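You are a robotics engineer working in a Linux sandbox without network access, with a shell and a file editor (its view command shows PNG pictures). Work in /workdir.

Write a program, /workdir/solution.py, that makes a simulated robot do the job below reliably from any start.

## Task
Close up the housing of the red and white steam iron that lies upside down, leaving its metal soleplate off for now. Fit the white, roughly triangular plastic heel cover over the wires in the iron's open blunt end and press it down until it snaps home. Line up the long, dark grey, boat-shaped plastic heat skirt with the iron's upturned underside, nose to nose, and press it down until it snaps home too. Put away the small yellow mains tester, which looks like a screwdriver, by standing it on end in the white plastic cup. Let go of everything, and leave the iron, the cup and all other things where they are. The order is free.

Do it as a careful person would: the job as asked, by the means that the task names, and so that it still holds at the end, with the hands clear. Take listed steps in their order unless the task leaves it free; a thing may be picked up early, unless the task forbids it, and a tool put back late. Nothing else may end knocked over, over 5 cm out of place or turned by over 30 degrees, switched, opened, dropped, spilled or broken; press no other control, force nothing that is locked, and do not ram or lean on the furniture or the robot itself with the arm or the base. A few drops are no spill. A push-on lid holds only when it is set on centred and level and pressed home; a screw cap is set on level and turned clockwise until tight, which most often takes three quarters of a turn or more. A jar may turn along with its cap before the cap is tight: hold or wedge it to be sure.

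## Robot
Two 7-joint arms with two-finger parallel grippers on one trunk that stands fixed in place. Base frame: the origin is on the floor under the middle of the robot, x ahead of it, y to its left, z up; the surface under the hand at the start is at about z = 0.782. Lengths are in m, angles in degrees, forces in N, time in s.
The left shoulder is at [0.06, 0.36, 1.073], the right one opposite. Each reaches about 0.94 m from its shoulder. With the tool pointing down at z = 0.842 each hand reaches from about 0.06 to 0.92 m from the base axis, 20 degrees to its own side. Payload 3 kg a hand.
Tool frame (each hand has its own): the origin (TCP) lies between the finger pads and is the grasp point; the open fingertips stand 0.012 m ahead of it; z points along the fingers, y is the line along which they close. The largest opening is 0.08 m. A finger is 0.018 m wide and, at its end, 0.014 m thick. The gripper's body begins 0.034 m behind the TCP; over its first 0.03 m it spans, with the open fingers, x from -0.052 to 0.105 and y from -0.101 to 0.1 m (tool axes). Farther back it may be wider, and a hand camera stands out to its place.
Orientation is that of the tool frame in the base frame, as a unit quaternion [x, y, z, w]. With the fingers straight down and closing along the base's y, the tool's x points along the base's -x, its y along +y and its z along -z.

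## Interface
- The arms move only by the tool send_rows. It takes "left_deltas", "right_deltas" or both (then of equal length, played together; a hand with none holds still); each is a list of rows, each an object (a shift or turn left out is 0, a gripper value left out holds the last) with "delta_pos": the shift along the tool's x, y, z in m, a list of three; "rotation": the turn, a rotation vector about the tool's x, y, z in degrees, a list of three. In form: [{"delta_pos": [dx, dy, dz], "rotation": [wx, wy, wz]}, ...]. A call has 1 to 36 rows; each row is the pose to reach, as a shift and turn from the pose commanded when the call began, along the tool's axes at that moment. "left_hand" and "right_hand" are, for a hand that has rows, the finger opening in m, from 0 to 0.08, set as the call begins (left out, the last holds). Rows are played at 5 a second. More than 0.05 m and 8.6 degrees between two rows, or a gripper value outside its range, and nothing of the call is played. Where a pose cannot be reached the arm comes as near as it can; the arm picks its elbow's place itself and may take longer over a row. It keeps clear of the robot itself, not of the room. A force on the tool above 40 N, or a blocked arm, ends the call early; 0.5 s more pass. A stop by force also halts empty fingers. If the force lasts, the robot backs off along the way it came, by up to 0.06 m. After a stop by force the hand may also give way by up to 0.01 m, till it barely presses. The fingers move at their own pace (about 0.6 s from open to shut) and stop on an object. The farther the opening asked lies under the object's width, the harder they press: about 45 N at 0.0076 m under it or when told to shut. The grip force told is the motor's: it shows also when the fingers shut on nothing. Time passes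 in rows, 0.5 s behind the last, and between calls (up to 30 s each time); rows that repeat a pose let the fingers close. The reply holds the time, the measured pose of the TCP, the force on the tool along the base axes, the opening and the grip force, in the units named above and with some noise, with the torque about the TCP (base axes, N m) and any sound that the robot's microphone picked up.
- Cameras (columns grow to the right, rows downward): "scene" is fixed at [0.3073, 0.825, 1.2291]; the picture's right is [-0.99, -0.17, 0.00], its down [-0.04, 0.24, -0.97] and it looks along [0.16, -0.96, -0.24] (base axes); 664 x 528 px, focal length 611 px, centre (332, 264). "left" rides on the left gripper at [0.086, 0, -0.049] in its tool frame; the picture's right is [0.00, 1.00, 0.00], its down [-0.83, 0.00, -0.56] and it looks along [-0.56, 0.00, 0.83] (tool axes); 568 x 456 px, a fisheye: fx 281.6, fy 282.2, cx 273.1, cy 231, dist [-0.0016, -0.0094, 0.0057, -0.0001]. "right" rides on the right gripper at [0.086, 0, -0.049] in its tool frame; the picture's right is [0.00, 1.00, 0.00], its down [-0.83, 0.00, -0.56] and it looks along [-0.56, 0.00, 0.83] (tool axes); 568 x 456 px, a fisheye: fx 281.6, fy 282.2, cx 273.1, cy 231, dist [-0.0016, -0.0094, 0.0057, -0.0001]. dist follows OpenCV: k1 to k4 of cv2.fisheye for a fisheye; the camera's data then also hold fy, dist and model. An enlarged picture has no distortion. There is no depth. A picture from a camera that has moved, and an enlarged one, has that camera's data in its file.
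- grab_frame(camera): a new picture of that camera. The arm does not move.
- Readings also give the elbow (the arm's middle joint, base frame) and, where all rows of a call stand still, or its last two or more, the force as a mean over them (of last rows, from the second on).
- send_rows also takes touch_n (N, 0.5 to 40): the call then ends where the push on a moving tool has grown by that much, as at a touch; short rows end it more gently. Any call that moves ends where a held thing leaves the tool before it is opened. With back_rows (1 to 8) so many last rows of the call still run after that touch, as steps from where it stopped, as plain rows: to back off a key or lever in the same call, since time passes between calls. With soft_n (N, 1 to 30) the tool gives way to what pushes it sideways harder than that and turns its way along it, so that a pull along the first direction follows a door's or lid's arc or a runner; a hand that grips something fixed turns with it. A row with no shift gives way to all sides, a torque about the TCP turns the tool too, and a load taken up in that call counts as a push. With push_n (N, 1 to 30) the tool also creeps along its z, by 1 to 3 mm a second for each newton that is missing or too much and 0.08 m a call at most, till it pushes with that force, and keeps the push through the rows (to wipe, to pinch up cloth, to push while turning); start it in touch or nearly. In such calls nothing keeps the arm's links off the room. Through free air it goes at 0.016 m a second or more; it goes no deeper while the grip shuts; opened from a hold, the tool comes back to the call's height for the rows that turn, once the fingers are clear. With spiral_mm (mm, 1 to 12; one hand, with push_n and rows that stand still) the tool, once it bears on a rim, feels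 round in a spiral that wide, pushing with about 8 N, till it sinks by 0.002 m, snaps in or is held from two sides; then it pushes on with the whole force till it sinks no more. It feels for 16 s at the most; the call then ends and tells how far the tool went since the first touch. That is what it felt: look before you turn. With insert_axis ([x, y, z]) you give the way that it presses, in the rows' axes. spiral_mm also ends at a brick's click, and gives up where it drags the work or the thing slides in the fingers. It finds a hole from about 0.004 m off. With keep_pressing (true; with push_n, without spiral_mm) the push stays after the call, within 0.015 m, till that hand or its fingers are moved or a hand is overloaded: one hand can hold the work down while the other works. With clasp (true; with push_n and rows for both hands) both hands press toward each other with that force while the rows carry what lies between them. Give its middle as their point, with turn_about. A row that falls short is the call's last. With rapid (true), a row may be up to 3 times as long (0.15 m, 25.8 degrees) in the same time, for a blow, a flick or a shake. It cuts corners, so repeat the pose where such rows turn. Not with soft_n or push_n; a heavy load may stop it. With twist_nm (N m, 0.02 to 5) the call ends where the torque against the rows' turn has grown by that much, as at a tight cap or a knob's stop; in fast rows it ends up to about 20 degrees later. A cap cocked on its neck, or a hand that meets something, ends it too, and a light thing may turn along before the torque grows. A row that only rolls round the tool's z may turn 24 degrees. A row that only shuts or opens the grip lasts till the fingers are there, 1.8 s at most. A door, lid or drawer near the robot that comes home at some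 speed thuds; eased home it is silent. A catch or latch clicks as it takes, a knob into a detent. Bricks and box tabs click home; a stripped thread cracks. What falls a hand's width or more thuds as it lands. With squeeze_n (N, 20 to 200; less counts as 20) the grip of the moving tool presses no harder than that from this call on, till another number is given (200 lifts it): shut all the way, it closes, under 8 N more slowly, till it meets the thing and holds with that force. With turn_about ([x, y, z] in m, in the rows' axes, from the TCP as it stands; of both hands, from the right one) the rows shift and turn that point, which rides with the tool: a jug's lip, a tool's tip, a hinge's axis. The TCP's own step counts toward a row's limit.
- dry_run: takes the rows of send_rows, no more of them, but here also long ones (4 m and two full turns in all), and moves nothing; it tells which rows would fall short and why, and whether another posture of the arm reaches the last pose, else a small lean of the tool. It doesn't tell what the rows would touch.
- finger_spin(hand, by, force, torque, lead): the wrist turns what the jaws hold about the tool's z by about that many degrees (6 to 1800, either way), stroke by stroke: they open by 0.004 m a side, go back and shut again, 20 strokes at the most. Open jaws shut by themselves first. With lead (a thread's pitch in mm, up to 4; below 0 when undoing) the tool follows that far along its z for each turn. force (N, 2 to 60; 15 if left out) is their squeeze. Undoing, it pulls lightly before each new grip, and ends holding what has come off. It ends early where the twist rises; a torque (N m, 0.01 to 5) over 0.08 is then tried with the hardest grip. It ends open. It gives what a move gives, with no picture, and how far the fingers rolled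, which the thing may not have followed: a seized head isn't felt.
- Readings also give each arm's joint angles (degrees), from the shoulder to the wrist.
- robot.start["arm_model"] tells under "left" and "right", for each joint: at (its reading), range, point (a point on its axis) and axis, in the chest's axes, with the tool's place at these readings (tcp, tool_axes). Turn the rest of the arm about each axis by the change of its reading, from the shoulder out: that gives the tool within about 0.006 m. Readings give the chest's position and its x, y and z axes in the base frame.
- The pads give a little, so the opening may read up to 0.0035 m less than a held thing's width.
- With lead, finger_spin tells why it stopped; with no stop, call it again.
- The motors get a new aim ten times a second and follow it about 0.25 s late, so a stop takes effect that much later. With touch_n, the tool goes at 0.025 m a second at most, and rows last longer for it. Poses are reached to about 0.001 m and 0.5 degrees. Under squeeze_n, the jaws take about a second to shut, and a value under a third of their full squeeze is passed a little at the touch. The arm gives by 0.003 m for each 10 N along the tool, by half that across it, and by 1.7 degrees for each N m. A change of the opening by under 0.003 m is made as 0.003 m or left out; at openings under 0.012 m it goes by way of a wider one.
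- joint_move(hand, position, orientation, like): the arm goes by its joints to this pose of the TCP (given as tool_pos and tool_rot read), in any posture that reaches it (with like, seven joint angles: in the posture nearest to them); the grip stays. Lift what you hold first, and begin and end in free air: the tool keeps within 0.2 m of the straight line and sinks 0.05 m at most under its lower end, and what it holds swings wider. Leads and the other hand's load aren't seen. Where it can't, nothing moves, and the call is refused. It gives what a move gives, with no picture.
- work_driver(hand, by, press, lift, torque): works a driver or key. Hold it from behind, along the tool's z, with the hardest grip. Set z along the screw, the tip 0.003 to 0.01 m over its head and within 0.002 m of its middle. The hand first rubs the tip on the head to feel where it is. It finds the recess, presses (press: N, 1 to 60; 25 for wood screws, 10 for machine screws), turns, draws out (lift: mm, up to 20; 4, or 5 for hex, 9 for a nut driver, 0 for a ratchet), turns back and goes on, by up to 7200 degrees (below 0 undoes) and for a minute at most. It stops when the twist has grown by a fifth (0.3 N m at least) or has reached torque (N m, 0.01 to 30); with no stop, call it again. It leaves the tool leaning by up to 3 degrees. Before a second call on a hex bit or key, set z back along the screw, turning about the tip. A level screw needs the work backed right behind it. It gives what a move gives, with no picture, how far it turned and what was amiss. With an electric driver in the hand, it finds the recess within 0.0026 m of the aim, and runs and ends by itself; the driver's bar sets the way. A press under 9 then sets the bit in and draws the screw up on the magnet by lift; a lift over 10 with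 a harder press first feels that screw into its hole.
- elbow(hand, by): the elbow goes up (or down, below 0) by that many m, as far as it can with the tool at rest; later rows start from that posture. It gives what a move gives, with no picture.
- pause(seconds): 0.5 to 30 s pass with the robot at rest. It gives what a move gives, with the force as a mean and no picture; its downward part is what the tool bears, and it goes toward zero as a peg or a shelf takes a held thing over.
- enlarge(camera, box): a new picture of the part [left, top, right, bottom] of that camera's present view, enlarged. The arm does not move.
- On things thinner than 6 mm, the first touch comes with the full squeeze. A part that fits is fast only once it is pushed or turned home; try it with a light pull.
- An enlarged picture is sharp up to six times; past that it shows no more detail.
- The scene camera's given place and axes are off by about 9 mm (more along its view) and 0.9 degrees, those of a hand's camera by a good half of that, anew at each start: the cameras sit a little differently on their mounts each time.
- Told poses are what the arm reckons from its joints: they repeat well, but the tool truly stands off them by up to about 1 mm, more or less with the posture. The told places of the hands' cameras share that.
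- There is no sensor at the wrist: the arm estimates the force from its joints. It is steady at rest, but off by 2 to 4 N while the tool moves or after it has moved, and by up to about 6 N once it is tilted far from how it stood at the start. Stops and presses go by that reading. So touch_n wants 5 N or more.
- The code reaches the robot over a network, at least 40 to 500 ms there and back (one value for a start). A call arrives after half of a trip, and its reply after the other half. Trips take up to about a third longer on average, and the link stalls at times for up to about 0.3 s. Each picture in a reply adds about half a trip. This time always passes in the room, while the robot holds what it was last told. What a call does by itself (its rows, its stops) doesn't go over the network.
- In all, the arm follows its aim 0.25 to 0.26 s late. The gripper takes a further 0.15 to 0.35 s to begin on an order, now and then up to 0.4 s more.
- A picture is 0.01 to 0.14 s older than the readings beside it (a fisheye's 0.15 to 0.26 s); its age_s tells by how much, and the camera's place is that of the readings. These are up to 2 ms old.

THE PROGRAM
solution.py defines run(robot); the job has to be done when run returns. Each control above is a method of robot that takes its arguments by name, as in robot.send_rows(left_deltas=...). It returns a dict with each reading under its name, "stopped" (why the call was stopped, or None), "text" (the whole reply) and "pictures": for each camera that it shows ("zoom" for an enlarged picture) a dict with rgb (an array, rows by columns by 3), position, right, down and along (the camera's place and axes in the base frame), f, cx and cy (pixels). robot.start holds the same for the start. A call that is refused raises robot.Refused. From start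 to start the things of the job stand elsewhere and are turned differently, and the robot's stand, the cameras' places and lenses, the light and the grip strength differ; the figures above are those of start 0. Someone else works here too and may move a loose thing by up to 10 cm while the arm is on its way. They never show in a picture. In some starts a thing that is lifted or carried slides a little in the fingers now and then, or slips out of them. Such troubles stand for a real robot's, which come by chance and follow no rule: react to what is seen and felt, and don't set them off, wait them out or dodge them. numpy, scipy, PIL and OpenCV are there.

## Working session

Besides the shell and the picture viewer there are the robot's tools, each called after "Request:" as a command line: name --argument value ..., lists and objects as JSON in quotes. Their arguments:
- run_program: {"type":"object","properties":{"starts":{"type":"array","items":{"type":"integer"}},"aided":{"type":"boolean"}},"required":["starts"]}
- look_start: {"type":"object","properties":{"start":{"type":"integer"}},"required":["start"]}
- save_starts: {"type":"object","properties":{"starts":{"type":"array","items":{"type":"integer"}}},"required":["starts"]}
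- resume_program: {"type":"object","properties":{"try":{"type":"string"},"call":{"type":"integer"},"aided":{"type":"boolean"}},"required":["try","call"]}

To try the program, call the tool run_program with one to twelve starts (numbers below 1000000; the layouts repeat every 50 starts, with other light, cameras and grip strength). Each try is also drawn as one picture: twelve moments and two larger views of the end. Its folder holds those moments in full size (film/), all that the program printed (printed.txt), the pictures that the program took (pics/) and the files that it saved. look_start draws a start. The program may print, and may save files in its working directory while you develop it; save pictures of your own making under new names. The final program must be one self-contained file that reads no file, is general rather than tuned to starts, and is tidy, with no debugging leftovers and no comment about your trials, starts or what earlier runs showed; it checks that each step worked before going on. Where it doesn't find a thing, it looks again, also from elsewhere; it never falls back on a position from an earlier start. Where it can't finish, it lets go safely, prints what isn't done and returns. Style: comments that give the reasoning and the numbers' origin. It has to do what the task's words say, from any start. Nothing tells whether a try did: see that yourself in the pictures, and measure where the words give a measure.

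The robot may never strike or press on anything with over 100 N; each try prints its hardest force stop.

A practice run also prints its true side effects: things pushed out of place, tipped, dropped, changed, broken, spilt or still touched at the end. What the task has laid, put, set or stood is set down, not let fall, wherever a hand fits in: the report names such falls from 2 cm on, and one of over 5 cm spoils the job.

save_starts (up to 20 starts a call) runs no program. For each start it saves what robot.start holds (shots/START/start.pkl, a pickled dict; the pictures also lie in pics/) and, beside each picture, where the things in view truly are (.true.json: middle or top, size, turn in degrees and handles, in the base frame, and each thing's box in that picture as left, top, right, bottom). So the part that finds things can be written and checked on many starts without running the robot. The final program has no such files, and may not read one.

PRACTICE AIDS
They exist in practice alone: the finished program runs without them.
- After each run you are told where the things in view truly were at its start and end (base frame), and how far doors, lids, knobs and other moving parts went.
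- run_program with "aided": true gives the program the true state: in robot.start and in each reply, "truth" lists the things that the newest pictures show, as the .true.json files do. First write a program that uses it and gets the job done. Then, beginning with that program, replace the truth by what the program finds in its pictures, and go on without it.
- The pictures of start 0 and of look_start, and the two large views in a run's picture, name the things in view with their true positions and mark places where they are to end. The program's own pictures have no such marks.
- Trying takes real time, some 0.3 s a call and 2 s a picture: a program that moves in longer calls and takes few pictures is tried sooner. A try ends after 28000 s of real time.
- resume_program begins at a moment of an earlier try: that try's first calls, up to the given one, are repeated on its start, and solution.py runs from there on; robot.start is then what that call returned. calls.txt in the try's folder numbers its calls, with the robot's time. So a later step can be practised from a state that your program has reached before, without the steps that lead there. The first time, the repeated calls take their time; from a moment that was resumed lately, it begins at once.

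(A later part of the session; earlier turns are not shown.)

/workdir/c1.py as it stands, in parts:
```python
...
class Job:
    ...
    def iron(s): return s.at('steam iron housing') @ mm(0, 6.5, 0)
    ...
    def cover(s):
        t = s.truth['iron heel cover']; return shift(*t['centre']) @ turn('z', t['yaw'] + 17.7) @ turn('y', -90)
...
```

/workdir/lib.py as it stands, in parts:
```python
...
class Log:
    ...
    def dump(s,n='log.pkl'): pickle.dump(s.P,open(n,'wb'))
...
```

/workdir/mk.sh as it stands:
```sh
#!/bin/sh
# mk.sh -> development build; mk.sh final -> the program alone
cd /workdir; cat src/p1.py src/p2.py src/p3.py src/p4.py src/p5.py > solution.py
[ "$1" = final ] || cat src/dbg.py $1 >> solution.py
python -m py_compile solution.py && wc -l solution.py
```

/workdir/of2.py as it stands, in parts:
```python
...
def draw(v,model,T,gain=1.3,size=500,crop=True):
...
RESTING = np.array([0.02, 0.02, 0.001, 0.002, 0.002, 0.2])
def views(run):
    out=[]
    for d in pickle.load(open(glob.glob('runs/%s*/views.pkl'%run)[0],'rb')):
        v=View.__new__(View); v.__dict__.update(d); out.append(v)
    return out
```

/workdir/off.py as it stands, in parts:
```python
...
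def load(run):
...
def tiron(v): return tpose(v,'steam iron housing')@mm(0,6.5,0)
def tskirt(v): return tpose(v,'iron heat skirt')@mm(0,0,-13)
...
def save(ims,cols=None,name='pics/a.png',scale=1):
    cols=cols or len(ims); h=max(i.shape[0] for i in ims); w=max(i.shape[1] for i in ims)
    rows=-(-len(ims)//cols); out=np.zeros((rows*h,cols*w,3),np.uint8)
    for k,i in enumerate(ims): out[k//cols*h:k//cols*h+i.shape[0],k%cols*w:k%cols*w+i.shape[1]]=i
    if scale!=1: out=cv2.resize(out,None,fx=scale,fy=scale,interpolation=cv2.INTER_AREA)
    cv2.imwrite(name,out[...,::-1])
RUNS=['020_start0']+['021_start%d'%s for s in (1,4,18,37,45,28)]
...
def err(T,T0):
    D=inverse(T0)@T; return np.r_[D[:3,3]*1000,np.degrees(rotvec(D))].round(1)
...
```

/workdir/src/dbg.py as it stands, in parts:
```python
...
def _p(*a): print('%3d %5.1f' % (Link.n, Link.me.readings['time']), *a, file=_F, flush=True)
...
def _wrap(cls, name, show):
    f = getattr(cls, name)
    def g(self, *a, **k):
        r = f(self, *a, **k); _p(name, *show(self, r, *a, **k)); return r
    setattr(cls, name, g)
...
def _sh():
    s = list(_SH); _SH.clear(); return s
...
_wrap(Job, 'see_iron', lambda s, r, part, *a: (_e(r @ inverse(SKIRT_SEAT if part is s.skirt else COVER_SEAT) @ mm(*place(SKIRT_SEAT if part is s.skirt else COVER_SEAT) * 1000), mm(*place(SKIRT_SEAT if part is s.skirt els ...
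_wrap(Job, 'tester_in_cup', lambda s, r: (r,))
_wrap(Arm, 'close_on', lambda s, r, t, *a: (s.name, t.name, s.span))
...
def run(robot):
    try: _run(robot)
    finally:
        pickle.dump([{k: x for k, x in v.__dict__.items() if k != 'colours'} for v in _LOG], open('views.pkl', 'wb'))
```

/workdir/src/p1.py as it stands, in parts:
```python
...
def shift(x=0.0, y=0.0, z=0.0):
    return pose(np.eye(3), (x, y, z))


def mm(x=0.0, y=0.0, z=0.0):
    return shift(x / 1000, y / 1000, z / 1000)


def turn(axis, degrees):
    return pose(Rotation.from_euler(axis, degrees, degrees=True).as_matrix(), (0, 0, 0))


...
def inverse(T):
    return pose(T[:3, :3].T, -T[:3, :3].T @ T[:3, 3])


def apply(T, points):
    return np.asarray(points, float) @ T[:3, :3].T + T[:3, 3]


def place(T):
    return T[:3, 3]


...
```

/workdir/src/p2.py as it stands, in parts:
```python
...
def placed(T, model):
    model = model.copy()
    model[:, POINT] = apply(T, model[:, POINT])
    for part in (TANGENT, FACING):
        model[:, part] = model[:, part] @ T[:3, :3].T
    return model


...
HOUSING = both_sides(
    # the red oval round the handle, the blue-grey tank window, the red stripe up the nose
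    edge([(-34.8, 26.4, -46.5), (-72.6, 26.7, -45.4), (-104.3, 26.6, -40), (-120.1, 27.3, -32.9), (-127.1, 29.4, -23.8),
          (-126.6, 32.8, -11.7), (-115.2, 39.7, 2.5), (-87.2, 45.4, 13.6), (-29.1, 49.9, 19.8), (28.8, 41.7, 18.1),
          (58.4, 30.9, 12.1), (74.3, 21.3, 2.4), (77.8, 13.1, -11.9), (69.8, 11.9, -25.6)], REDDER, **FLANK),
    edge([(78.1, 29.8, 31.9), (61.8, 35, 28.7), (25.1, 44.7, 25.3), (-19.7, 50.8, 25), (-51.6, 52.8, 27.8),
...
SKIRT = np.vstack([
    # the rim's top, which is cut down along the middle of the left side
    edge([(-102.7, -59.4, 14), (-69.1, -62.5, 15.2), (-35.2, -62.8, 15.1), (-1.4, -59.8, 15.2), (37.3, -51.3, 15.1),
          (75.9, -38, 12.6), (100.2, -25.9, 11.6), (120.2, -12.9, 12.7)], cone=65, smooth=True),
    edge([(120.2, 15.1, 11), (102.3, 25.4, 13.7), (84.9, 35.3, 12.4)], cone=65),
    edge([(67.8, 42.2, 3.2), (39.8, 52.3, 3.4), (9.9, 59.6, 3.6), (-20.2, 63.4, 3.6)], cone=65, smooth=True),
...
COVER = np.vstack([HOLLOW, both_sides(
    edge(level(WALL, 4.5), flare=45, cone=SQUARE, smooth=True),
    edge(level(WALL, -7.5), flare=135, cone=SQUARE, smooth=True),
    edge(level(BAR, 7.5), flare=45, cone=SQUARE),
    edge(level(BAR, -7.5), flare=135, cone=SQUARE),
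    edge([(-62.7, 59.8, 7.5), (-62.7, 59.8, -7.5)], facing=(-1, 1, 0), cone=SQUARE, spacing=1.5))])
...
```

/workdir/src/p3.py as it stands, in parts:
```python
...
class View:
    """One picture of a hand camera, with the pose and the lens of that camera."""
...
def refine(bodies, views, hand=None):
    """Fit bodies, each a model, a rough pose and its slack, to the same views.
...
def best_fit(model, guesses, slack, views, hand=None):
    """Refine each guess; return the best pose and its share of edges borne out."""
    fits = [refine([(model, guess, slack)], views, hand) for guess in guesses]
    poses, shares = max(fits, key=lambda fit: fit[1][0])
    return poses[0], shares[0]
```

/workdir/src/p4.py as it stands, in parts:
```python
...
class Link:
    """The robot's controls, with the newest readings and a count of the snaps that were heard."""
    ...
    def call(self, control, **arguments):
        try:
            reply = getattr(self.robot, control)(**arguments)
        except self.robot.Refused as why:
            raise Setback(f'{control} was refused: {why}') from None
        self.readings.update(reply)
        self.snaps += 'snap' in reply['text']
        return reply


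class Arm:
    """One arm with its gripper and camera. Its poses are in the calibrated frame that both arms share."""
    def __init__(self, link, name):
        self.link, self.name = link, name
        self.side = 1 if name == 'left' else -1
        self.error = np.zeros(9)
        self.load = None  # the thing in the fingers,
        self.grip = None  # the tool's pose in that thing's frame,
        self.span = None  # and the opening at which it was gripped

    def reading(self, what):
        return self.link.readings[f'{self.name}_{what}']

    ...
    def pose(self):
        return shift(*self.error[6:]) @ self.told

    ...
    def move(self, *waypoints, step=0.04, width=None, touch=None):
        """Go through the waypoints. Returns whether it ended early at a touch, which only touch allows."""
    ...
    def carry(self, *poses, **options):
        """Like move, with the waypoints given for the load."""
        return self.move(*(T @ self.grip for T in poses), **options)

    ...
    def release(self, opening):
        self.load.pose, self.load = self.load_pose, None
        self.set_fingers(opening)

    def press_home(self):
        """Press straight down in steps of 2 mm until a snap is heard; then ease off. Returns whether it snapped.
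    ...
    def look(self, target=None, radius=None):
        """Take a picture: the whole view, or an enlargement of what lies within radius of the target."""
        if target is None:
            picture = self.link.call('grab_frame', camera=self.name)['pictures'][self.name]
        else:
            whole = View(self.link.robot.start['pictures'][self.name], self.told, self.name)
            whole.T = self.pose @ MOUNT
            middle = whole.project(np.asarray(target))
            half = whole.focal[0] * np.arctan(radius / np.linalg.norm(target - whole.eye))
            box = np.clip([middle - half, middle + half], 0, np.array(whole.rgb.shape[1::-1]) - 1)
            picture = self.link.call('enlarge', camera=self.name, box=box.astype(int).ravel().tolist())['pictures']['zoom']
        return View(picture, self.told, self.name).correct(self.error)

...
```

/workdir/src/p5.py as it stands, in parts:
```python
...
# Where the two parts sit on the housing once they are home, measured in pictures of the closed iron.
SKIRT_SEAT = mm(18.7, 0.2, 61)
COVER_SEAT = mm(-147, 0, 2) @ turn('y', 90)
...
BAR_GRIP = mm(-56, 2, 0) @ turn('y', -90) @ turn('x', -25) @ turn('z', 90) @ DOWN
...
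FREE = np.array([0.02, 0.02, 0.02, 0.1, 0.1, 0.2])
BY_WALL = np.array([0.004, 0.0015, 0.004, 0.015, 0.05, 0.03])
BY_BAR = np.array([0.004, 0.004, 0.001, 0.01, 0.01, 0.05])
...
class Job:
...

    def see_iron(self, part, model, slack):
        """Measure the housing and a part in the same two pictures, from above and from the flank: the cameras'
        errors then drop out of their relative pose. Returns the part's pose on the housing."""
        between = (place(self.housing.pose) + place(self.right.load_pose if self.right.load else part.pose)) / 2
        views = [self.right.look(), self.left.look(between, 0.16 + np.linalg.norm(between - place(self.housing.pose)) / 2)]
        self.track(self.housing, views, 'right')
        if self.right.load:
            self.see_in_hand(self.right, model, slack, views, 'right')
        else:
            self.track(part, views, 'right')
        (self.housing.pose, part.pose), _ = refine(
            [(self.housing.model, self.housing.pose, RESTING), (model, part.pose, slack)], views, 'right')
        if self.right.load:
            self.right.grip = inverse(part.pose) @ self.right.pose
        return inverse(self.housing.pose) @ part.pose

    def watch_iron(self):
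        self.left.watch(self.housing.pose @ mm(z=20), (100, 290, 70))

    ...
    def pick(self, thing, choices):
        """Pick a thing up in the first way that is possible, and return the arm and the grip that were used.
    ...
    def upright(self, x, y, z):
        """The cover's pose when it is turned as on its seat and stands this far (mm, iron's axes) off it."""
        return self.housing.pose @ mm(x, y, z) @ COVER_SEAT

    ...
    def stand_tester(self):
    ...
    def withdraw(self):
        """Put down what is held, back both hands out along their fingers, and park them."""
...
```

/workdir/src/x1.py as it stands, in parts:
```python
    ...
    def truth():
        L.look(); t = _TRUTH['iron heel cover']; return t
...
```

View /workdir/runs/026_start1/film.png

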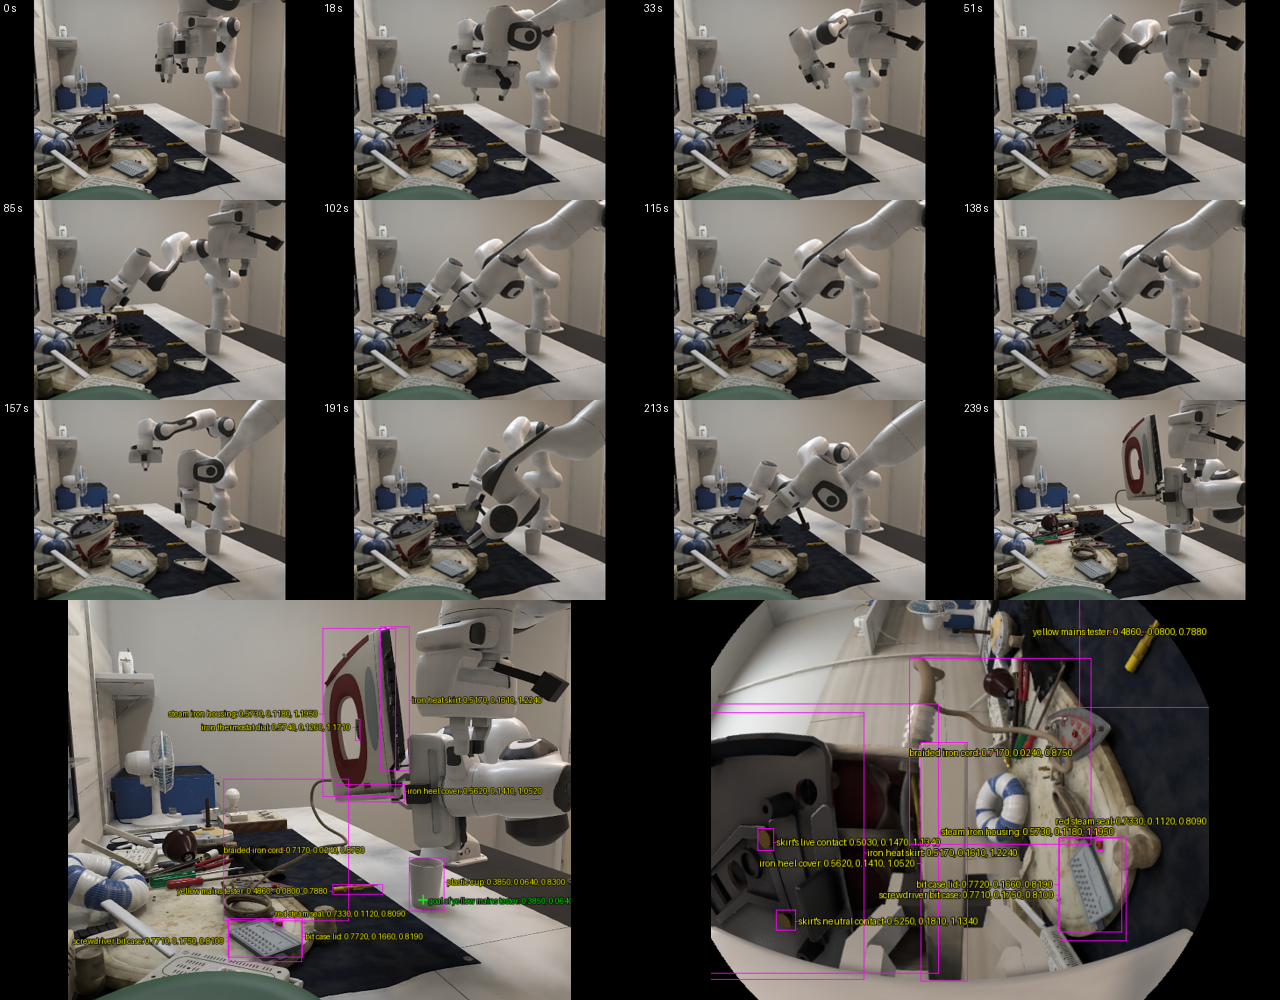

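```bash
cd /workdir; ls -l --time-style=full-iso runs/026_start1 runs/025_start0 runs/025_start1 runs/023_start0| cut -c24-; ls -l --time-style=full-iso runs/026_start1/pics | cut -c24- | sed -n '2p;10p;24p;30p;40p;60p;$p'; sed -n 95,115p runs/026_start1/calls.txt
```

```text
t     5204 1970-01-01 00:00:00.000000000 +0000 calls.txt
t     4096 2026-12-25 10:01:52.480281316 +0000 film
t  1397900 1970-01-01 00:00:00.000000000 +0000 film.png
t     4096 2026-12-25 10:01:03.743314263 +0000 pics
t      628 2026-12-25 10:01:16.153587490 +0000 printed.txt
t    55408 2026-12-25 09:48:47.432566833 +0000 solution.py
t     3977 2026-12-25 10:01:06.895687498 +0000 trace.txt
t 61441856 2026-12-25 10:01:16.184279785 +0000 views.pkl



t    1259 1970-01-01 00:00:00.000000000 +0000 calls.txt
t    4096 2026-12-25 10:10:03.092302009 +0000 film
t 1382033 1970-01-01 00:00:00.000000000 +0000 film.png
t    4096 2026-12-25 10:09:38.391748888 +0000 pics
t     812 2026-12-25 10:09:49.728301445 +0000 printed.txt
t   56671 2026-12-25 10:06:21.749979939 +0000 solution.py
t     752 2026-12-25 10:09:49.728301445 +0000 trace.txt



t    1671 1970-01-01 00:00:00.000000000 +0000 calls.txt
t    4096 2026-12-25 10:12:01.672307011 +0000 film
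t 1349571 1970-01-01 00:00:00.000000000 +0000 film.png
t    4096 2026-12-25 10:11:23.325044892 +0000 pics
t     790 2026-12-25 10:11:36.073738411 +0000 printed.txt
t   56671 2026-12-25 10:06:22.739495417 +0000 solution.py
t     210 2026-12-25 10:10:48.704295529 +0000 trace.txt



t     2362 1970-01-01 00:00:00.000000000 +0000 calls.txt
t     4096 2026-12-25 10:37:35.924371723 +0000 film
t  1400469 1970-01-01 00:00:00.000000000 +0000 film.png
t     4096 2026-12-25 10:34:21.680577588 +0000 pics
t     1388 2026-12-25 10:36:27.276368827 +0000 printed.txt
t    56930 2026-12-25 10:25:56.166278626 +0000 solution.py
t     3054 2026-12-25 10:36:27.263447852 +0000 trace.txt
t 29837103 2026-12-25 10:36:27.276368827 +0000 views.pkl
t    271 1970-01-01 00:00:00.000000000 +0000 000_left.json
t    276 1970-01-01 00:00:00.000000000 +0000 006_left.json
t    275 1970-01-01 00:00:00.000000000 +0000 026_right.json
t    280 1970-01-01 00:00:00.000000000 +0000 034_right.json
t    280 1970-01-01 00:00:00.000000000 +0000 053_right.json
t    281 1970-01-01 00:00:00.000000000 +0000 101_right.json
t 460295 1970-01-01 00:00:00.000000000 +0000 121_zoom.png
95 205.4 s send_rows
96 205.8 s grab_frame
97 206.3 s enlarge
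98 210.3 s send_rows
99 211.7 s send_rows
100 212.9 s send_rows
101 214.2 s send_rows
102 215.4 s send_rows
103 216.7 s send_rows
104 217.9 s send_rows
105 219.2 s send_rows
106 220.4 s send_rows
107 221.7 s send_rows
108 222.9 s send_rows
109 224.3 s send_rows
110 225.5 s send_rows
111 227.0 s send_rows
112 229.3 s send_rows
113 232.9 s send_rows
114 238.4 s send_rows
```

```bash
cd /workdir
cat > t.py <<'E'
exec(open('of2.py').read())
V=[v for v in views('026') if v.tag=='see_iron']; SEAT=mm(18.7,.2,61); FREE=np.array([0.02, 0.02, 0.02, 0.1, 0.1, 0.2])
ims=[]
for a,b in zip(V[::2],V[1::2]):
    I,S=tiron(b),tskirt(b)
    h=best_fit(HOUSING,[I],RESTING,[a,b],'right')[0]; s=best_fit(SKIRT,[S],FREE,[a,b],'right')[0]
    (h,s),sh=refine([(HOUSING,h,RESTING),(SKIRT,s,FREE)],[a,b],'right')
    print(a.n,'H',err(h,I),'S',err(s,S),'rel',err(s,h@SEAT),'true',err(S,I@SEAT),sh, b.truth['steam iron housing']['yaw'],b.truth['iron heat skirt']['yaw'])
    if a.n in (51,96): ims+=[draw(v,np.vstack([placed(inverse(s)@h,HOUSING),SKIRT]),s,size=620) for v in (a,b)]
save(ims,2)
E
python t.py
```

```text
37 H [-0.3 -1.   0.3 -0.   0.2 -0.5] S [-0.8  0.4  0.6 -0.2  0.5  0.3] rel [-0.8 -0.2 11.4 -0.1  0.3 -0.2] true [-0.1 -1.7 11.   0.   0.  -1. ] [0.79 0.69] 66.0 65.0
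40 H [-0.8 -1.1  0.  -0.   0.2 -0.5] S [-1.1 -0.1 -0.7 -0.1  1.1 -0.4] rel [-0.1  0.7  2.4 -0.1  0.9  0.2] true [ 0.4 -0.4  3.   0.   0.   0. ] [0.8  0.63] 66.0 66.0
43 H [-0.4 -0.9  0.1 -0.   0.2 -0.5] S [-0.1  0.6 -0.  -0.4 -0.6  0.3] rel [ 0.4 -1.   5.9 -0.4 -0.8 -0.2] true [ 0.3 -2.6  6.   0.   0.  -1. ] [0.8  0.59] 66.0 65.0
46 H [-0.5 -0.9  0.1 -0.   0.2 -0.5] S [-1.2  0.7  0.7  1.2 -0.3  0.3] rel [ 0.3 -0.4  4.7  1.2 -0.5 -0.2] true [ 1.2 -2.2  4.   0.   0.  -1. ] [0.8  0.59] 66.0 65.0
51 H [-0.  -0.8  1.5 -0.   0.2 -0.4] S [-0.4  0.7  0.8 -0.1 -0.1  0.2] rel [-0.2  1.5  0.4 -0.1 -0.2  0.6] true [ 0.3 -0.1  1.   0.   0.   0. ] [0.79 0.67] 65.0 65.0
90 H [ 0.3  2.  -1.1 -0.1  0.   0.9] S [-2.8  0.6  0.5 -1.7  0.6  1.2] rel [-2.8 -1.7  1.6 -1.6  0.6  0.3] true [ 0.3 -0.1  0.   0.   0.   0. ] [0.85 0.9 ] 65.0 65.0
93 H [-0.4 -1.6 -0.5 -0.   0.2 -0.4] S [-0.3  0.   0.1 -0.3  0.1  0.2] rel [ 0.3  1.6  0.6 -0.3 -0.   0.6] true [ 0.3 -0.1  0.   0.   0.   0. ] [0.8  0.75] 65.0 65.0
96 H [-0.4 -1.2 -0.2 -0.   0.2 -0.4] S [-0.5  0.1  0.2 -0.3  0.2 -0. ] rel [-0.   1.3  0.5 -0.3  0.1  0.4] true [ 0.3 -0.1  0.   0.   0.   0. ] [0.85 0.64] 65.0 65.0
```

View /workdir/pics/a.png

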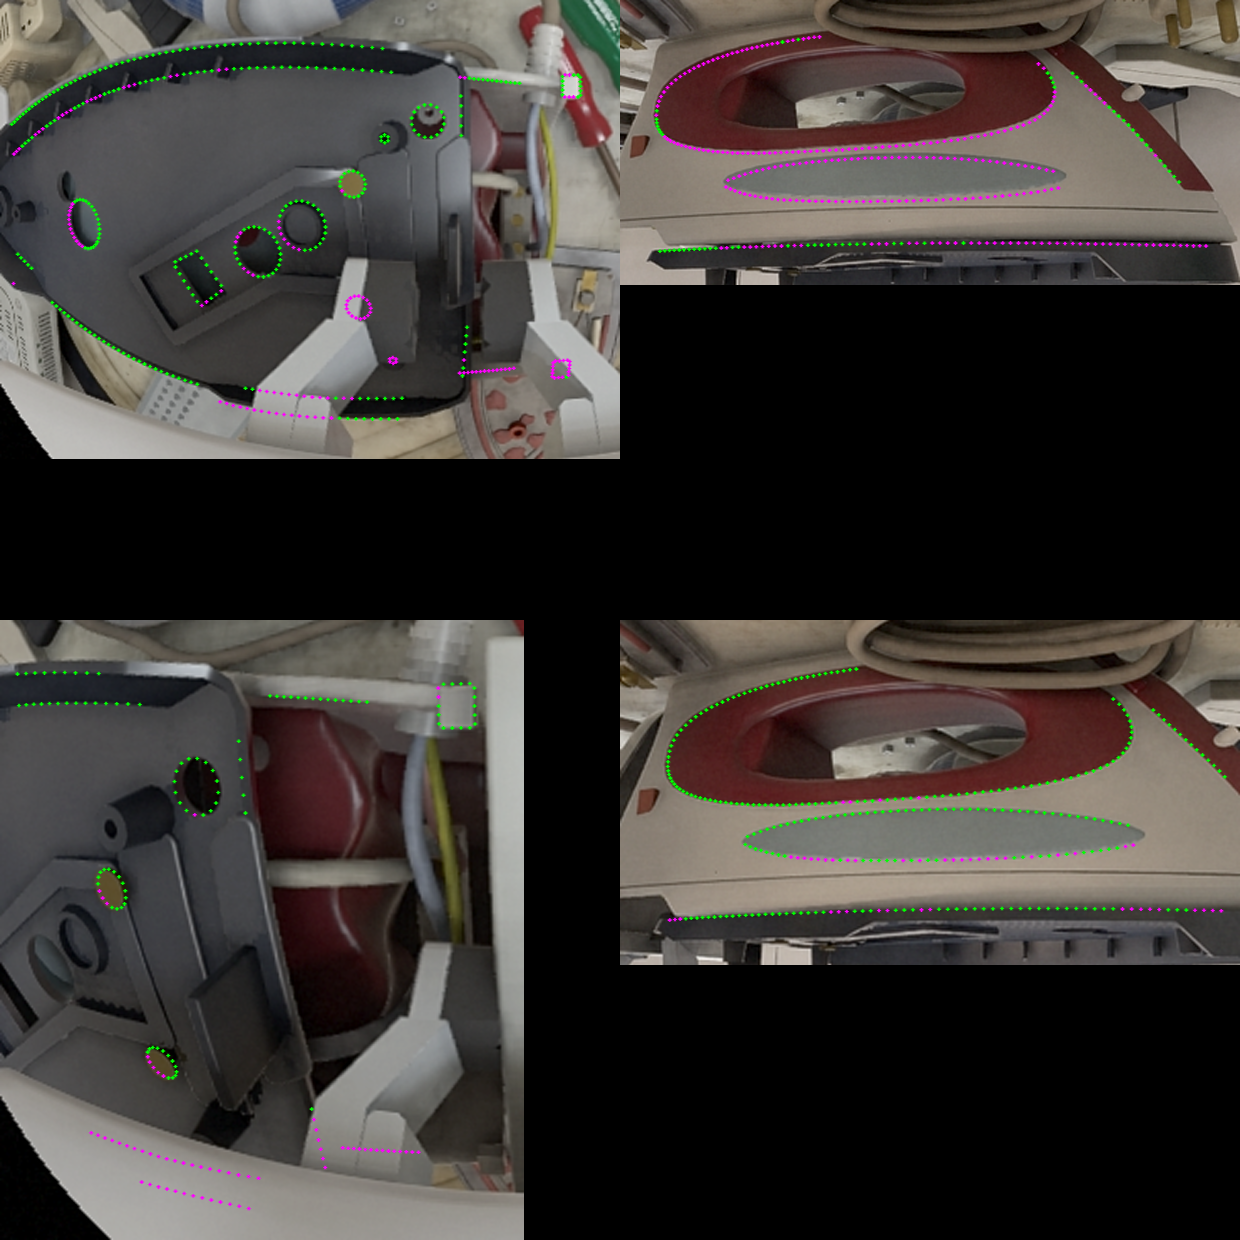

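```bash
cd /workdir; cat > t.py <<'E'
exec(open('of2.py').read())
SEAT=mm(18.7,.2,61); FREE=np.array([0.02, 0.02, 0.02, 0.1, 0.1, 0.2])
def rel(a,b,I,S):
    h=best_fit(HOUSING,[I],RESTING,[a,b],'right')[0]; s=best_fit(SKIRT,[S],FREE,[a,b],'right')[0]
    (h,s),sh=refine([(HOUSING,h,RESTING),(SKIRT,s,FREE)],[a,b],'right')
    print('  ',a.tag,'H',err(h,I),'S',err(s,S),'rel',err(s,h@SEAT),'true',err(S,I@SEAT)[:3],sh)
for r in RUNS:
    V=load(r); c=pickle.load(open('runs/%s/cal.pkl'%r,'rb')); print(r,c['left']*1000,c['right'][:6]*1000)
    for tag in ('hover','laid','snapped'):
        P=pick(V,tag)
        if len(P)>=2: rel(P[0],P[1],tiron(P[1]),tskirt(P[1]))
E
python t.py
```

```text
020_start0 [-7.4   0.66  0.67  3.06 -1.67 -7.66 -0.11  1.24 -0.37] [ 5.52  0.8  -0.73 -9.13 -6.6   0.76]
   hover H [-0.4  0.2  0.1 -0.   0.2 -0.1] S [-0.6  0.9  0.2  0.   0.5  0.1] rel [-0.1  0.3 12.2  0.1  0.2  0.2] true [ 0.4 -0.4 12. ] [0.76 0.7 ]
   laid H [-0.1 -0.2  1.  -0.   0.2  0. ] S [ 0.1  1.   0.4 -0.2  0.3  0.2] rel [ 0.4  0.7  0.5 -0.1  0.1  0.1] true [ 0.4 -0.4  1. ] [0.77 0.68]
   snapped H [-0.1  0.3  0.6 -0.   0.2  0.1] S [-0.2  0.8  0.6 -0.   0.2  0.1] rel [-0.   0.1  0.1 -0.   0.   0. ] true [ 0.4 -0.4  0. ] [0.85 0.72]
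021_start1 [ 1.74  3.62 -0.84  2.38 10.82 -5.98  0.65  0.56 -0.34] [ 0.08  3.76 -3.88  3.09 -5.26  9.4 ]
   hover H [-0.5 -1.8  0.1  0.   0.2 -0.6] S [ 0.  -0.6  0.3  0.   0.1 -0.1] rel [-0.3  0.6 12.3 -0.  -0.   0.5] true [-0.5 -0.8 12. ] [0.78 0.7 ]
   laid H [-0.9 -2.  -0.6  0.   0.1 -0.5] S [-0.7 -0.5  0.2 -0.7  0.6 -0.3] rel [ 0.4  1.3  1.8 -0.7  0.4  0.2] true [ 0.4 -0.4  1. ] [0.8 0.6]
   snapped H [-0.1 -1.   0.9  0.   0.1 -0.2] S [-0.5 -0.2  0.9  0.  -0.1  0. ] rel [-0.1  0.5  0.1  0.  -0.2  0.3] true [ 0.4 -0.4  0. ] [0.84 0.72]
021_start4 [-0.56 -5.34 -1.57  6.37 -5.69 -9.17 -0.37  0.73 -1.67] [-5.84  4.25  4.6  -8.61  0.25 -4.16]
   hover H [-0.3 -0.2 -0.7  0.   0.1 -0. ] S [-0.2  0.7 -0.   1.2 -0.2  0.3] rel [-0.  11.3 -0.3  1.2 -0.3  1.3] true [-0.  10.4 -1. ] [0.8  0.67]
   laid H [-0.4 -0.1 -0.6 -0.   0.1 -0.1] S [-0.3  1.  -0.5 -0.1  0.2 -0.1] rel [ 0.3 10.5  0.2 -0.1  0.1  1. ] true [0.4 9.5 0. ] [0.8  0.65]
   snapped H [-0.  -0.1 -0.3  0.   0.1  0. ] S [-0.  -0.  -0.6  0.1  0.2 -0.2] rel [ 0.3  9.6 -0.2  0.1  0.1  0.8] true [0.4 9.5 0. ] [0.86 0.71]
021_start18 [ -3.78   9.84   3.67  -0.33  -3.15 -12.21  -0.57   1.49  -0.12] [-1.9   3.77  3.63  6.86 -1.59 -2.23]
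   hover H [ 0.1 -0.  -1.5 -0.   0.1 -0.4] S [ 0.2  1.2 -0.2 -1.6  0.3 -0.3] rel [-0.7  0.5 13.4 -1.5  0.1  0.1] true [-0.5 -0.8 12. ] [0.79 0.68]
   laid H [ 0.2 -0.2 -0.6 -0.   0.1 -0.4] S [ 0.2  0.7  0.5 -1.8  0.5 -0.1] rel [-0.1  1.6  2.2 -1.8  0.3  0.3] true [-0.   0.5  1. ] [0.79 0.64]
   snapped H [ 0.8  0.4  0.7  0.   0.1 -0.3] S [ 0.4  1.7  0.6  0.3 -0.   0. ] rel [-0.1  1.  -0.1  0.3 -0.1  0.3] true [ 0.4 -0.4  0. ] [0.83 0.73]
021_start37 [-3.01 -1.48 -3.45  0.06  4.84  0.79 -0.48  0.88  0.04] [-0.47 -2.09 -2.62 -5.59  6.83  9.51]
   hover H [-0.7 -0.1 -1.8 -0.1  0.1 -0.2] S [ 0.1  1.4  0.4 -1.8  0.5 -0.5] rel [ 0.6 -0.2 13.2 -1.7  0.4 -0.2] true [-0.1 -1.7 11. ] [0.79 0.61]
   laid H [ 0.4 -0.2  1.2 -0.   0.1 -0.3] S [ 0.6  0.7  1.1 -0.4  0.2  0.3] rel [ 0.   1.5  1.  -0.4  0.1  0.5] true [-0.   0.5  1. ] [0.8  0.69]
   snapped H [ 0.4  0.8  0.8 -0.   0.1 -0.1] S [-0.   1.4  0.9  0.1  0.   0.1] rel [-0.1  0.3  0.1  0.2 -0.1  0.2] true [ 0.4 -0.4  0. ] [0.85 0.73]
021_start45 [ 1.7   1.34 -0.63 -0.99 -0.03  6.77  0.88  0.29  0.33] [ 2.95 -0.15 -5.36 -0.01  4.34 -6.02]
   hover H [-0.2 -1.2 -0.1 -0.1  0.1 -0.4] S [-0.1  0.4  0.4  0.1  0.3 -0.4] rel [-1.1 -0.4 10.5  0.2  0.2  0. ] true [-1.  -2.1 10. ] [0.8 0.7]
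   laid H [ 0.7 -0.9  0.9 -0.1  0.1 -0.6] S [-0.5 -0.   0.5 -0.2 -0.   0. ] rel [-0.5  2.   0.6 -0.1 -0.1  0.7] true [0.9 0.9 1. ] [0.82 0.68]
   snapped H [ 0.3 -0.4  0.6 -0.   0.1 -0.4] S [ 0.1 -0.4  0.4  0.4  0.  -0.1] rel [-0.3  0.6 -0.2  0.4 -0.1  0.3] true [-0.   0.5  0. ] [0.86 0.74]
021_start28 [ 4.84 -3.07  3.31 -1.9   2.87  0.04  0.37 -0.46 -0.59] [ 2.44  3.79 -2.52  4.51 -4.88 11.89]
   hover H [-1.7 -1.2  0.2  0.   0.2 -0.4] S [-1.3  0.2  0.9 -0.3  0.3 -0.1] rel [ 0.4 -1.1 11.7 -0.3  0.1  0.2] true [ 0.3 -2.6 11. ] [0.78 0.69]
   laid H [-1.8 -0.9  0.7  0.   0.2 -0.3] S [-1.9  0.1  0.4  0.2  0.6 -0.3] rel [ 0.9 -1.1  0.8  0.2  0.4 -0. ] true [ 1.2 -2.2  1. ] [0.78 0.65]
   snapped H [-0.9 -0.3  0.6  0.   0.2 -0.1] S [-0.7 -0.2  0.1  0.2  0.1 -0.5] rel [ 2.1 -1.7 -0.5  0.2 -0.  -0.4] true [ 2.1 -1.8  0. ] [0.84 0.73]
```

```bash
cd /workdir; python - <<'E'
s=open('src/p5.py').read()
s=s.replace("SKIRT_SEAT = mm(18.7, 0.2, 61)","SKIRT_SEAT = mm(18.7, 1, 61) @ turn('z', 0.3)")
s=s.replace('''    def see_iron(self, part, model, slack):
        """Measure the housing and a part in the same two pictures, from above and from the flank: the cameras'
        errors then drop out of their relative pose. Returns the part's pose on the housing."""
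        between = (place(self.housing.pose) + place(self.right.load_pose if self.right.load else part.pose)) / 2
        views = [self.right.look(), self.left.look(between, 0.16 + np.linalg.norm(between - place(self.housing.pose)) / 2)]
''','''    def iron_views(self):
        """Pictures of the iron and of the right hand's work on it, from that hand and from the flank."""
        nose, hand = apply(self.housing.pose, (0.13, 0, 0)), place(self.right.pose)
        return [self.right.look(), self.left.look((nose + hand) / 2, np.linalg.norm(nose - hand) / 2 + 0.03)]

    def see_iron(self, part, model, slack):
        """Measure the housing and a part in the same two pictures, so that the cameras' errors drop out of their
        relative pose. Returns the part's pose on the housing."""
        views = self.iron_views()
''')
s=s.replace('''    def watch_iron(self):''','''    def holds_fast(self):
        """Try the part in the right hand with a light pull: lift it by 6 mm, and see if the iron comes along."""
        right, model = self.right, self.housing.model
        low, lying = right.pose, best_fit(model, [self.housing.pose], FREE, self.iron_views(), 'right')[0]
        right.move(shift(z=0.006) @ low, step=0.002)
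        now = best_fit(model, [lying, right.pose @ inverse(low) @ lying], FREE, self.iron_views(), 'right')[0]
        fast = (inverse(now) @ right.pose)[2, 3] - (inverse(lying) @ low)[2, 3] < 0.003
        if fast:
            right.move(low, step=0.002)
        return fast

    def watch_iron(self):''')
s=s.replace("BY_WALL = np","BY_TAB = np.array([0.001, 0.004, 0.004, 0.006, 0.02, 0.01])\nBY_WALL = np")
open('src/p5.py','w').write(s)
s=open('src/dbg.py').read()
s=s.replace("_wrap(Job, 'tester_in_cup'","_wrap(Job, 'holds_fast', lambda s, r: (r, _sh()))\n_wrap(Job, 'tester_in_cup'")
s=s.replace("    return r\nLink.call = _c","""    if hasattr(Job, 'me'): _STATE[Link.n] = _state(Job.me)
    return r
Link.call = _c
_STATE = {}
_NAMES = ('housing', 'skirt', 'cover', 'tester', 'cup')
def _state(j):
    return dict(things={n: {k: v for k, v in getattr(j, n).__dict__.items() if k in ('pose', 'astray', 'home', 'slack')} for n in _NAMES}, big=len(j.housing.model) > len(HOUSING),
                arms=[(a.error, a.grip, a.span, [n for n in _NAMES if getattr(j, n) is a.load]) for a in j.link.arms])
_jinit = Job.__init__
def _ji(self, robot): _jinit(self, robot); Job.me = self; Link.n = 0; Link.me = self.link
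Job.__init__ = _ji
def _restore(robot, st):
    j = Job(robot)
    for n, d in st['things'].items(): getattr(j, n).__dict__.update(d)
    if st['big']: j.housing.model = np.vstack([HOUSING, placed(SKIRT_SEAT, SKIRT)])
    for a, (e, g, sp, l) in zip(j.link.arms, st['arms']): a.error, a.grip, a.span, a.load = e, g, sp, getattr(j, l[0]) if l else None
    return j
def _dump():
    pickle.dump([{k: x for k, x in v.__dict__.items() if k != 'colours'} for v in _LOG], open('views.pkl', 'wb')); pickle.dump(_STATE, open('state.pkl', 'wb'))""")
s=s[:s.index("    finally:")]+"    finally: _dump()\n"
open('src/dbg.py','w').write(s)
E
grep -n "robot.start" src/p*.py; cat runs/026_start1/pics/000_left.json
cat > src/x2.py <<'E'
def state91(robot):
    j = Job(robot); j.left.error = np.array([1.6, 3.37, -0.15, 2.89, 9.06, -6.6, 0.5, 0.37, -0.18]) / 1000; j.right.error = np.array([-0.56, 3.77, -4.01, 3.21, -5.16, 8.72, 0, 0, 0]) / 1000
    j.housing.pose = mm(896.2, -13.9, 867.3) @ turn('z', 64.9); j.housing.model = np.vstack([HOUSING, placed(SKIRT_SEAT, SKIRT)])
    j.right.load, j.right.grip, j.right.span = j.cover, BAR_GRIP, 0.0144; j.cover.pose = j.right.load_pose; j.cover.home = mm(540.7, 149.4, 790) @ turn('z', -38)
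    j.cup.pose = mm(385, 64, 782); j.tester.pose = mm(486, -80, 788.5) @ turn('z', 180)
    return j
def run(robot):
  try:
    print({k: list(v) for k, v in robot.start['pictures'].items()})
    j = state91(robot); right = j.right
    right.carry(j.upright(-25, 0, 50), j.upright(-23, 0, 38)); j.see_iron(j.cover, COVER, BY_BAR)
    right.carry(j.upright(-9, 0, 28), j.upright(-8, 0, 8), step=0.01); j.see_iron(j.cover, COVER, BY_BAR)
    right.carry(j.upright(-8, 0, 8), j.upright(1, 0, 7), j.upright(1, 0, 2), step=0.002)
    j.see_iron(j.cover, COVER, BY_BAR); print('loose test', j.holds_fast()); right.carry(j.upright(1, 0, 2), step=0.002)
    send = Arm.send
    def loud(s, *a, **k):
        r = send(s, *a, **k); _p('press', s.reading('wrist_force'), s.reading('tool_pos'), s.reading('width')); return r
    Arm.send = loud
    print('snap', right.press_home()); Arm.send = send
    j.see_iron(j.cover, COVER, BY_BAR)
    print('fast test', j.holds_fast()); right.release(0.025); j.withdraw(); j.stand_tester(); j.withdraw()
  finally: _dump()
E
python - <<'E'
s=open('/workdir/src/p4.py').read()
s=s.replace("whole = View(self.link.robot.start['pictures'][self.name], self.told, self.name)","whole = View(self.lens, self.told, self.name)")
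s=s.replace("        self.error = np.zeros(9)\n","        self.error = np.zeros(9)\n        self.lens = link.readings['pictures'].get(name)\n")
s=s.replace("""        if target is None:
            picture = self.link.call('grab_frame', camera=self.name)['pictures'][self.name]
""","""        if target is None or self.lens is None:
            picture = self.lens = self.link.call('grab_frame', camera=self.name)['pictures'][self.name]
""")
open('/workdir/src/p4.py','w').write(s)
E
./mk.sh src/x2.py
```

```text
src/p4.py:19:        self.robot, self.readings, self.snaps = robot, dict(robot.start), 0
src/p4.py:179:            whole = View(self.link.robot.start['pictures'][self.name], self.told, self.name)
{"position": [0.5207, 0.2927, 1.2056], "right": [0.002, 1.0, -0.0], "down": [0.8266, -0.0016, 0.5629], "along": [0.5629, -0.0012, -0.8266], "f": 281.6, "cx": 273.1, "cy": 231.0, "fy": 282.2, "dist": [-0.0016, -0.0094, 0.0057, -0.0001], "model": "fisheye", "age_s": 0.221}1169 solution.py
```

Request:
resume_program --try "026_start1" --call 89 --aided true

```text
start 1: the program crashed; ended at 293 s after 60 calls; force stops 0; side effects: iron tipped; iron plug was pushed out of place; iron was pushed out of place; green screwdriver was pushed out of place; iron cord was pushed out of place; iron was dropped, not set down; picture: runs/027_start1/film.png
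truly, at the start (base frame, m): steam iron housing middle [0.901, -0.016, 0.867], turned 66.0 degrees; yellow mains tester middle [0.486, -0.08, 0.788], turned -90.0 degrees; plastic cup middle [0.385, 0.064, 0.83], turned 39.0 degrees; iron soleplate middle [0.713, -0.085, 0.815], turned 147.0 degrees; black rag middle [0.676, -0.375, 0.799], its own corners [[0.662, -0.21, 0.785], [0.586, -0.525, 0.785], [0.706, -0.524, 0.785], [0.779, -0.232, 0.809]], 56% lying open; large fibre router front antenna middle [0.814, 0.421, 0.838], turned to 4.4 degrees (shut 4.0, open 95.0); iron heel cover middle [0.541, 0.149, 0.789], turned -56.0 degrees; bit case lid middle [0.779, 0.15, 0.819], turned to -0.0 degrees (shut 0.0, open 165.0); red steam seal middle [0.733, 0.112, 0.809], turned -90.0 degrees; screwdriver bit case middle [0.776, 0.158, 0.81], turned -63.0 degrees; large fibre router middle [0.885, 0.346, 0.831], turned -40.0 degrees; steel spring clip middle [0.793, -0.36, 0.808], turned -148.0 degrees; pliers handle middle [0.822, -0.315, 0.812], turned to 0.0 degrees (shut 0.0, open 32.0); iron heat skirt middle [0.882, 0.016, 0.941], turned 57.0 degrees; long red screwdriver middle [0.783, -0.189, 0.816], turned -87.0 degrees
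truly, at the end (base frame, m): steam iron housing middle [0.605, -0.379, 0.826], turned 40.0 degrees; yellow mains tester middle [0.379, 0.066, 0.843], turned 93.0 degrees; plastic cup middle [0.385, 0.064, 0.83], turned 39.0 degrees; iron soleplate middle [0.712, -0.085, 0.815], turned 147.0 degrees; red steam seal middle [0.733, 0.112, 0.809], turned -90.0 degrees; small screw middle [0.744, 0.096, 0.809], turned 120.0 degrees; iron heel cover middle [0.739, -0.199, 0.822], turned -124.0 degrees; steel terminal screw middle [0.767, -0.143, 0.823], turned to -0.0 degrees (shut 0.0, open 1080.0); braided iron cord middle [0.763, -0.163, 0.816]; brass terminal screw middle [0.788, -0.11, 0.823], turned to 360.0 degrees (shut 0.0, open 1080.0); bit case lid middle [0.779, 0.15, 0.819], turned to -0.0 degrees (shut 0.0, open 165.0); screwdriver bit case middle [0.776, 0.158, 0.81], turned -63.0 degrees; size three star driver bit middle [0.771, 0.179, 0.813], turned -63.0 degrees; size four star driver bit middle [0.776, 0.169, 0.813], turned -63.0 degrees; size two star driver bit middle [0.766, 0.189, 0.813], turned -63.0 degrees; size five star driver bit middle [0.782, 0.159, 0.813], turned -63.0 degrees
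truly, parts that move: large fibre router front antenna turns from 4 (shut) to 95 (open) degrees: 4.4 at the start, 4.4 to 4.4 on the way, 4.4 at the end; bit case lid turns from 0 (shut) to 165 (open) degrees: -0 at the start, -0 to -0 on the way, -0 at the end; pliers handle turns from 0 (shut) to 32 (open) degrees: 0 at the start, 0 to 0 on the way, 0 at the end; fan motor shaft turns from 0 (shut) to 360 (open) degrees: -0 at the start, -0 to -0 on the way, -0 at the end; large fibre router back antenna turns from 18 (shut) to 95 (open) degrees: 17.7 at the start, 17.7 to 17.7 on the way, 17.7 at the end; round modem antenna turns from 85 (shut) to 95 (open) degrees: 85.1 at the start, 85.1 to 85.1 on the way, 85.1 at the end; old switch rocker turns from -9 (shut) to 9 (open) degrees: -9 at the start, -9 to -9 on the way, -9 at the end; skirt's neutral contact slides from 0 (shut) to 2 (open) mm: -0 at the start, -0 to -0 on the way, -0 at the end
{}
loose test True
snap True
fast test True
Traceback (most recent call last):
  File "solution.py", line 1168, in run
    print('fast test', j.holds_fast()); right.release(0.025); j.withdraw(); j.stand_tester(); j.withdraw()
                                                                            ~~~~~~~~~~~~~~^^
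  File "solution.py", line 1045, in stand_tester
    raise Setback('the mains tester does not show in the cup')
<run_path>.Setback: the mains tester does not show in the cup
```

```bash
cd /workdir; cat $(ls -d runs/* | tail -1)/trace.txt | cut -c1-200
```

```text
  3 200.4 track iron [896.4 -13.2 867.2  65.2   1. ] [0.69, 0.69]
  3 200.4 see_in_hand right heel cover [-0.3  1.1 -0.3 -0.1 -0.2  0.7] [0.54]
  3 200.4 see_iron [-22.8   0.   40.4  -0.9  -0.8   0.1] true [-22.8   0.4  40. ]
  6 204.8 track iron [896.6 -13.7 867.3  64.8   1. ] [0.73]
  6 204.8 see_in_hand right heel cover [-0.8  0.6  0.5 -0.2 -0.9  0.3] [0.48]
  6 204.8 see_iron [-7.3 -0.7  8.   1.  -0.2  0.1] true [-7.6  0.9  7. ]
  9 209.3 track iron [897.  -13.4 867.2  64.6   1. ] [0.71]
  9 209.3 see_in_hand right heel cover [-0.5  0.2  0.9  0.1 -1.2 -0.1] [0.46]
  9 209.3 see_iron [ 0.7 -1.   4.1 -0.2 -0.2 -0.1] true [-0.5 -0.2  3. ]
 15 216.7 holds_fast True [0.71, 0.73]
 17 219.6 press [2.2, -2.1, 4.7] [0.8322, -0.1447, 0.9279] 0.0144
 18 220.9 press [0.8, -2.4, 6.2] [0.8323, -0.1446, 0.9274] 0.0144
 19 222.2 press [0.2, -2.7, 8.3] [0.8323, -0.1444, 0.9269] 0.0144
 20 223.4 press [-0.6, -3.2, 10.9] [0.8323, -0.1444, 0.9265] 0.0144
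 21 224.7 press [-1.0, -3.4, 12.6] [0.8324, -0.1443, 0.9261] 0.0144
 22 225.9 press [-2.3, -4.0, 15.5] [0.8324, -0.1442, 0.9256] 0.0144
 23 227.2 press [-2.8, -4.2, 17.1] [0.8325, -0.1441, 0.9256] 0.0144
 24 228.4 press [-1.9, -5.0, 20.0] [0.8329, -0.1439, 0.9254] 0.015
 25 229.7 press [-3.1, -5.2, 22.8] [0.833, -0.1438, 0.9254] 0.015
 26 230.9 press [-1.4, -5.7, 25.4] [0.833, -0.1438, 0.9254] 0.015
 27 232.2 press [-0.4, -4.5, 27.9] [0.833, -0.1438, 0.9253] 0.015
 28 233.4 press [-1.5, -5.0, 30.9] [0.8331, -0.1438, 0.9253] 0.015
 29 234.7 ! ['heard: snap']
 29 234.7 press [-2.9, -6.6, 33.4] [0.8331, -0.1438, 0.9249] 0.0147
 30 236.1 ! ['heard: pop']
 30 236.1 press [2.9, 0.0, 1.3] [0.8324, -0.1433, 0.9248] 0.015
 30 236.1 press_home True [2.9, 0.0, 1.3]
 32 236.1 track iron [897.7 -12.9 867.4  64.3   1. ] [0.72]
 32 236.1 see_in_hand right heel cover [-0.7  0.8  0.8  0.2 -1.4  0.4] [0.46]
 32 236.1 see_iron [ 1.8  0.4  0.4  0.6 -0.9  0.1] true [-0.4  2.   0. ]
 35 240.7 ! ['heard: snap']
 38 243.4 holds_fast True [0.73, 0.72]
 39 245.7 ! ['heard: pop']
 44 257.9 dry every row is in reach
 46 262.5 track mains tester [487.  -80.7 788.5 179.6   1. ] [0.65, 0.66]
 48 264.9 track mains tester [487.6 -80.4 788.1 179.9   1. ] [0.63, 0.63]
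 50 270.6 close_on right mains tester 0.012
 54 280.4 track cup [385.8  62.6 782.1   0.    1. ] [0.67, 0.67]
 54 280.4 see_in_hand right mains tester [ 0.  -0.3 -1.7  0.1  0.5  0.6] [0.47]
 60 291.8 tester_in_cup False
 60 291.8 SETBACK the mains tester does not show in the cup
```

```bash
cd /workdir; cat > t.py <<'E'
exec(open('of2.py').read())
V=views('027'); print([(v.n,v.tag) for v in V])
g=lambda im:np.clip(255*(im/255.)**(1/1.6),0,255).astype(np.uint8)
save([cv2.resize(g(v.rgb),(500,400)) for v in V if v.n in (5,8,13,31,9,14,59,60,54)],3)
for v in V:
    if v.hand=='left' and v.n<40: print(v.n,[v.truth[k]['centre']+v.truth[k]['foot_top_z']+[v.truth[k].get('tilt')] for k in ('steam iron housing','iron heel cover')])
E
python t.py
```

```text
[(2, 'iron_views'), (3, 'iron_views'), (5, 'iron_views'), (6, 'iron_views'), (8, 'iron_views'), (9, 'iron_views'), (10, 'iron_views'), (11, 'iron_views'), (13, 'iron_views'), (14, 'iron_views'), (31, 'iron_views'), (32, 'iron_views'), (33, 'iron_views'), (34, 'iron_views'), (36, 'iron_views'), (37, 'iron_views'), (46, 'pick'), (48, 'pick'), (53, 'stand_tester'), (54, 'stand_tester'), (59, 'tester_in_cup'), (60, 'tester_in_cup')]
3 [[0.902, -0.016, 0.867, 0.806, 0.928, 0], [0.824, -0.167, 0.909, 0.846, 0.972, 0]]
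6 [[0.902, -0.016, 0.867, 0.806, 0.928, 0], [0.83, -0.153, 0.876, 0.813, 0.94, 1]]
9 [[0.902, -0.015, 0.867, 0.806, 0.928, 0], [0.834, -0.146, 0.872, 0.809, 0.936, 1]]
11 [[0.902, -0.015, 0.867, 0.806, 0.928, 0], [0.834, -0.145, 0.872, 0.809, 0.936, 1]]
14 [[0.902, -0.015, 0.867, 0.806, 0.928, 0], [0.834, -0.145, 0.876, 0.813, 0.939, 1]]
32 [[0.903, -0.015, 0.867, 0.806, 0.928, 0], [0.833, -0.145, 0.869, 0.806, 0.932, 1]]
34 [[0.902, -0.015, 0.867, 0.806, 0.928, 0], [0.833, -0.145, 0.869, 0.806, 0.932, 1]]
37 [[0.902, -0.016, 0.868, 0.804, 0.932, 1], [0.833, -0.146, 0.872, 0.809, 0.935, 2]]
```

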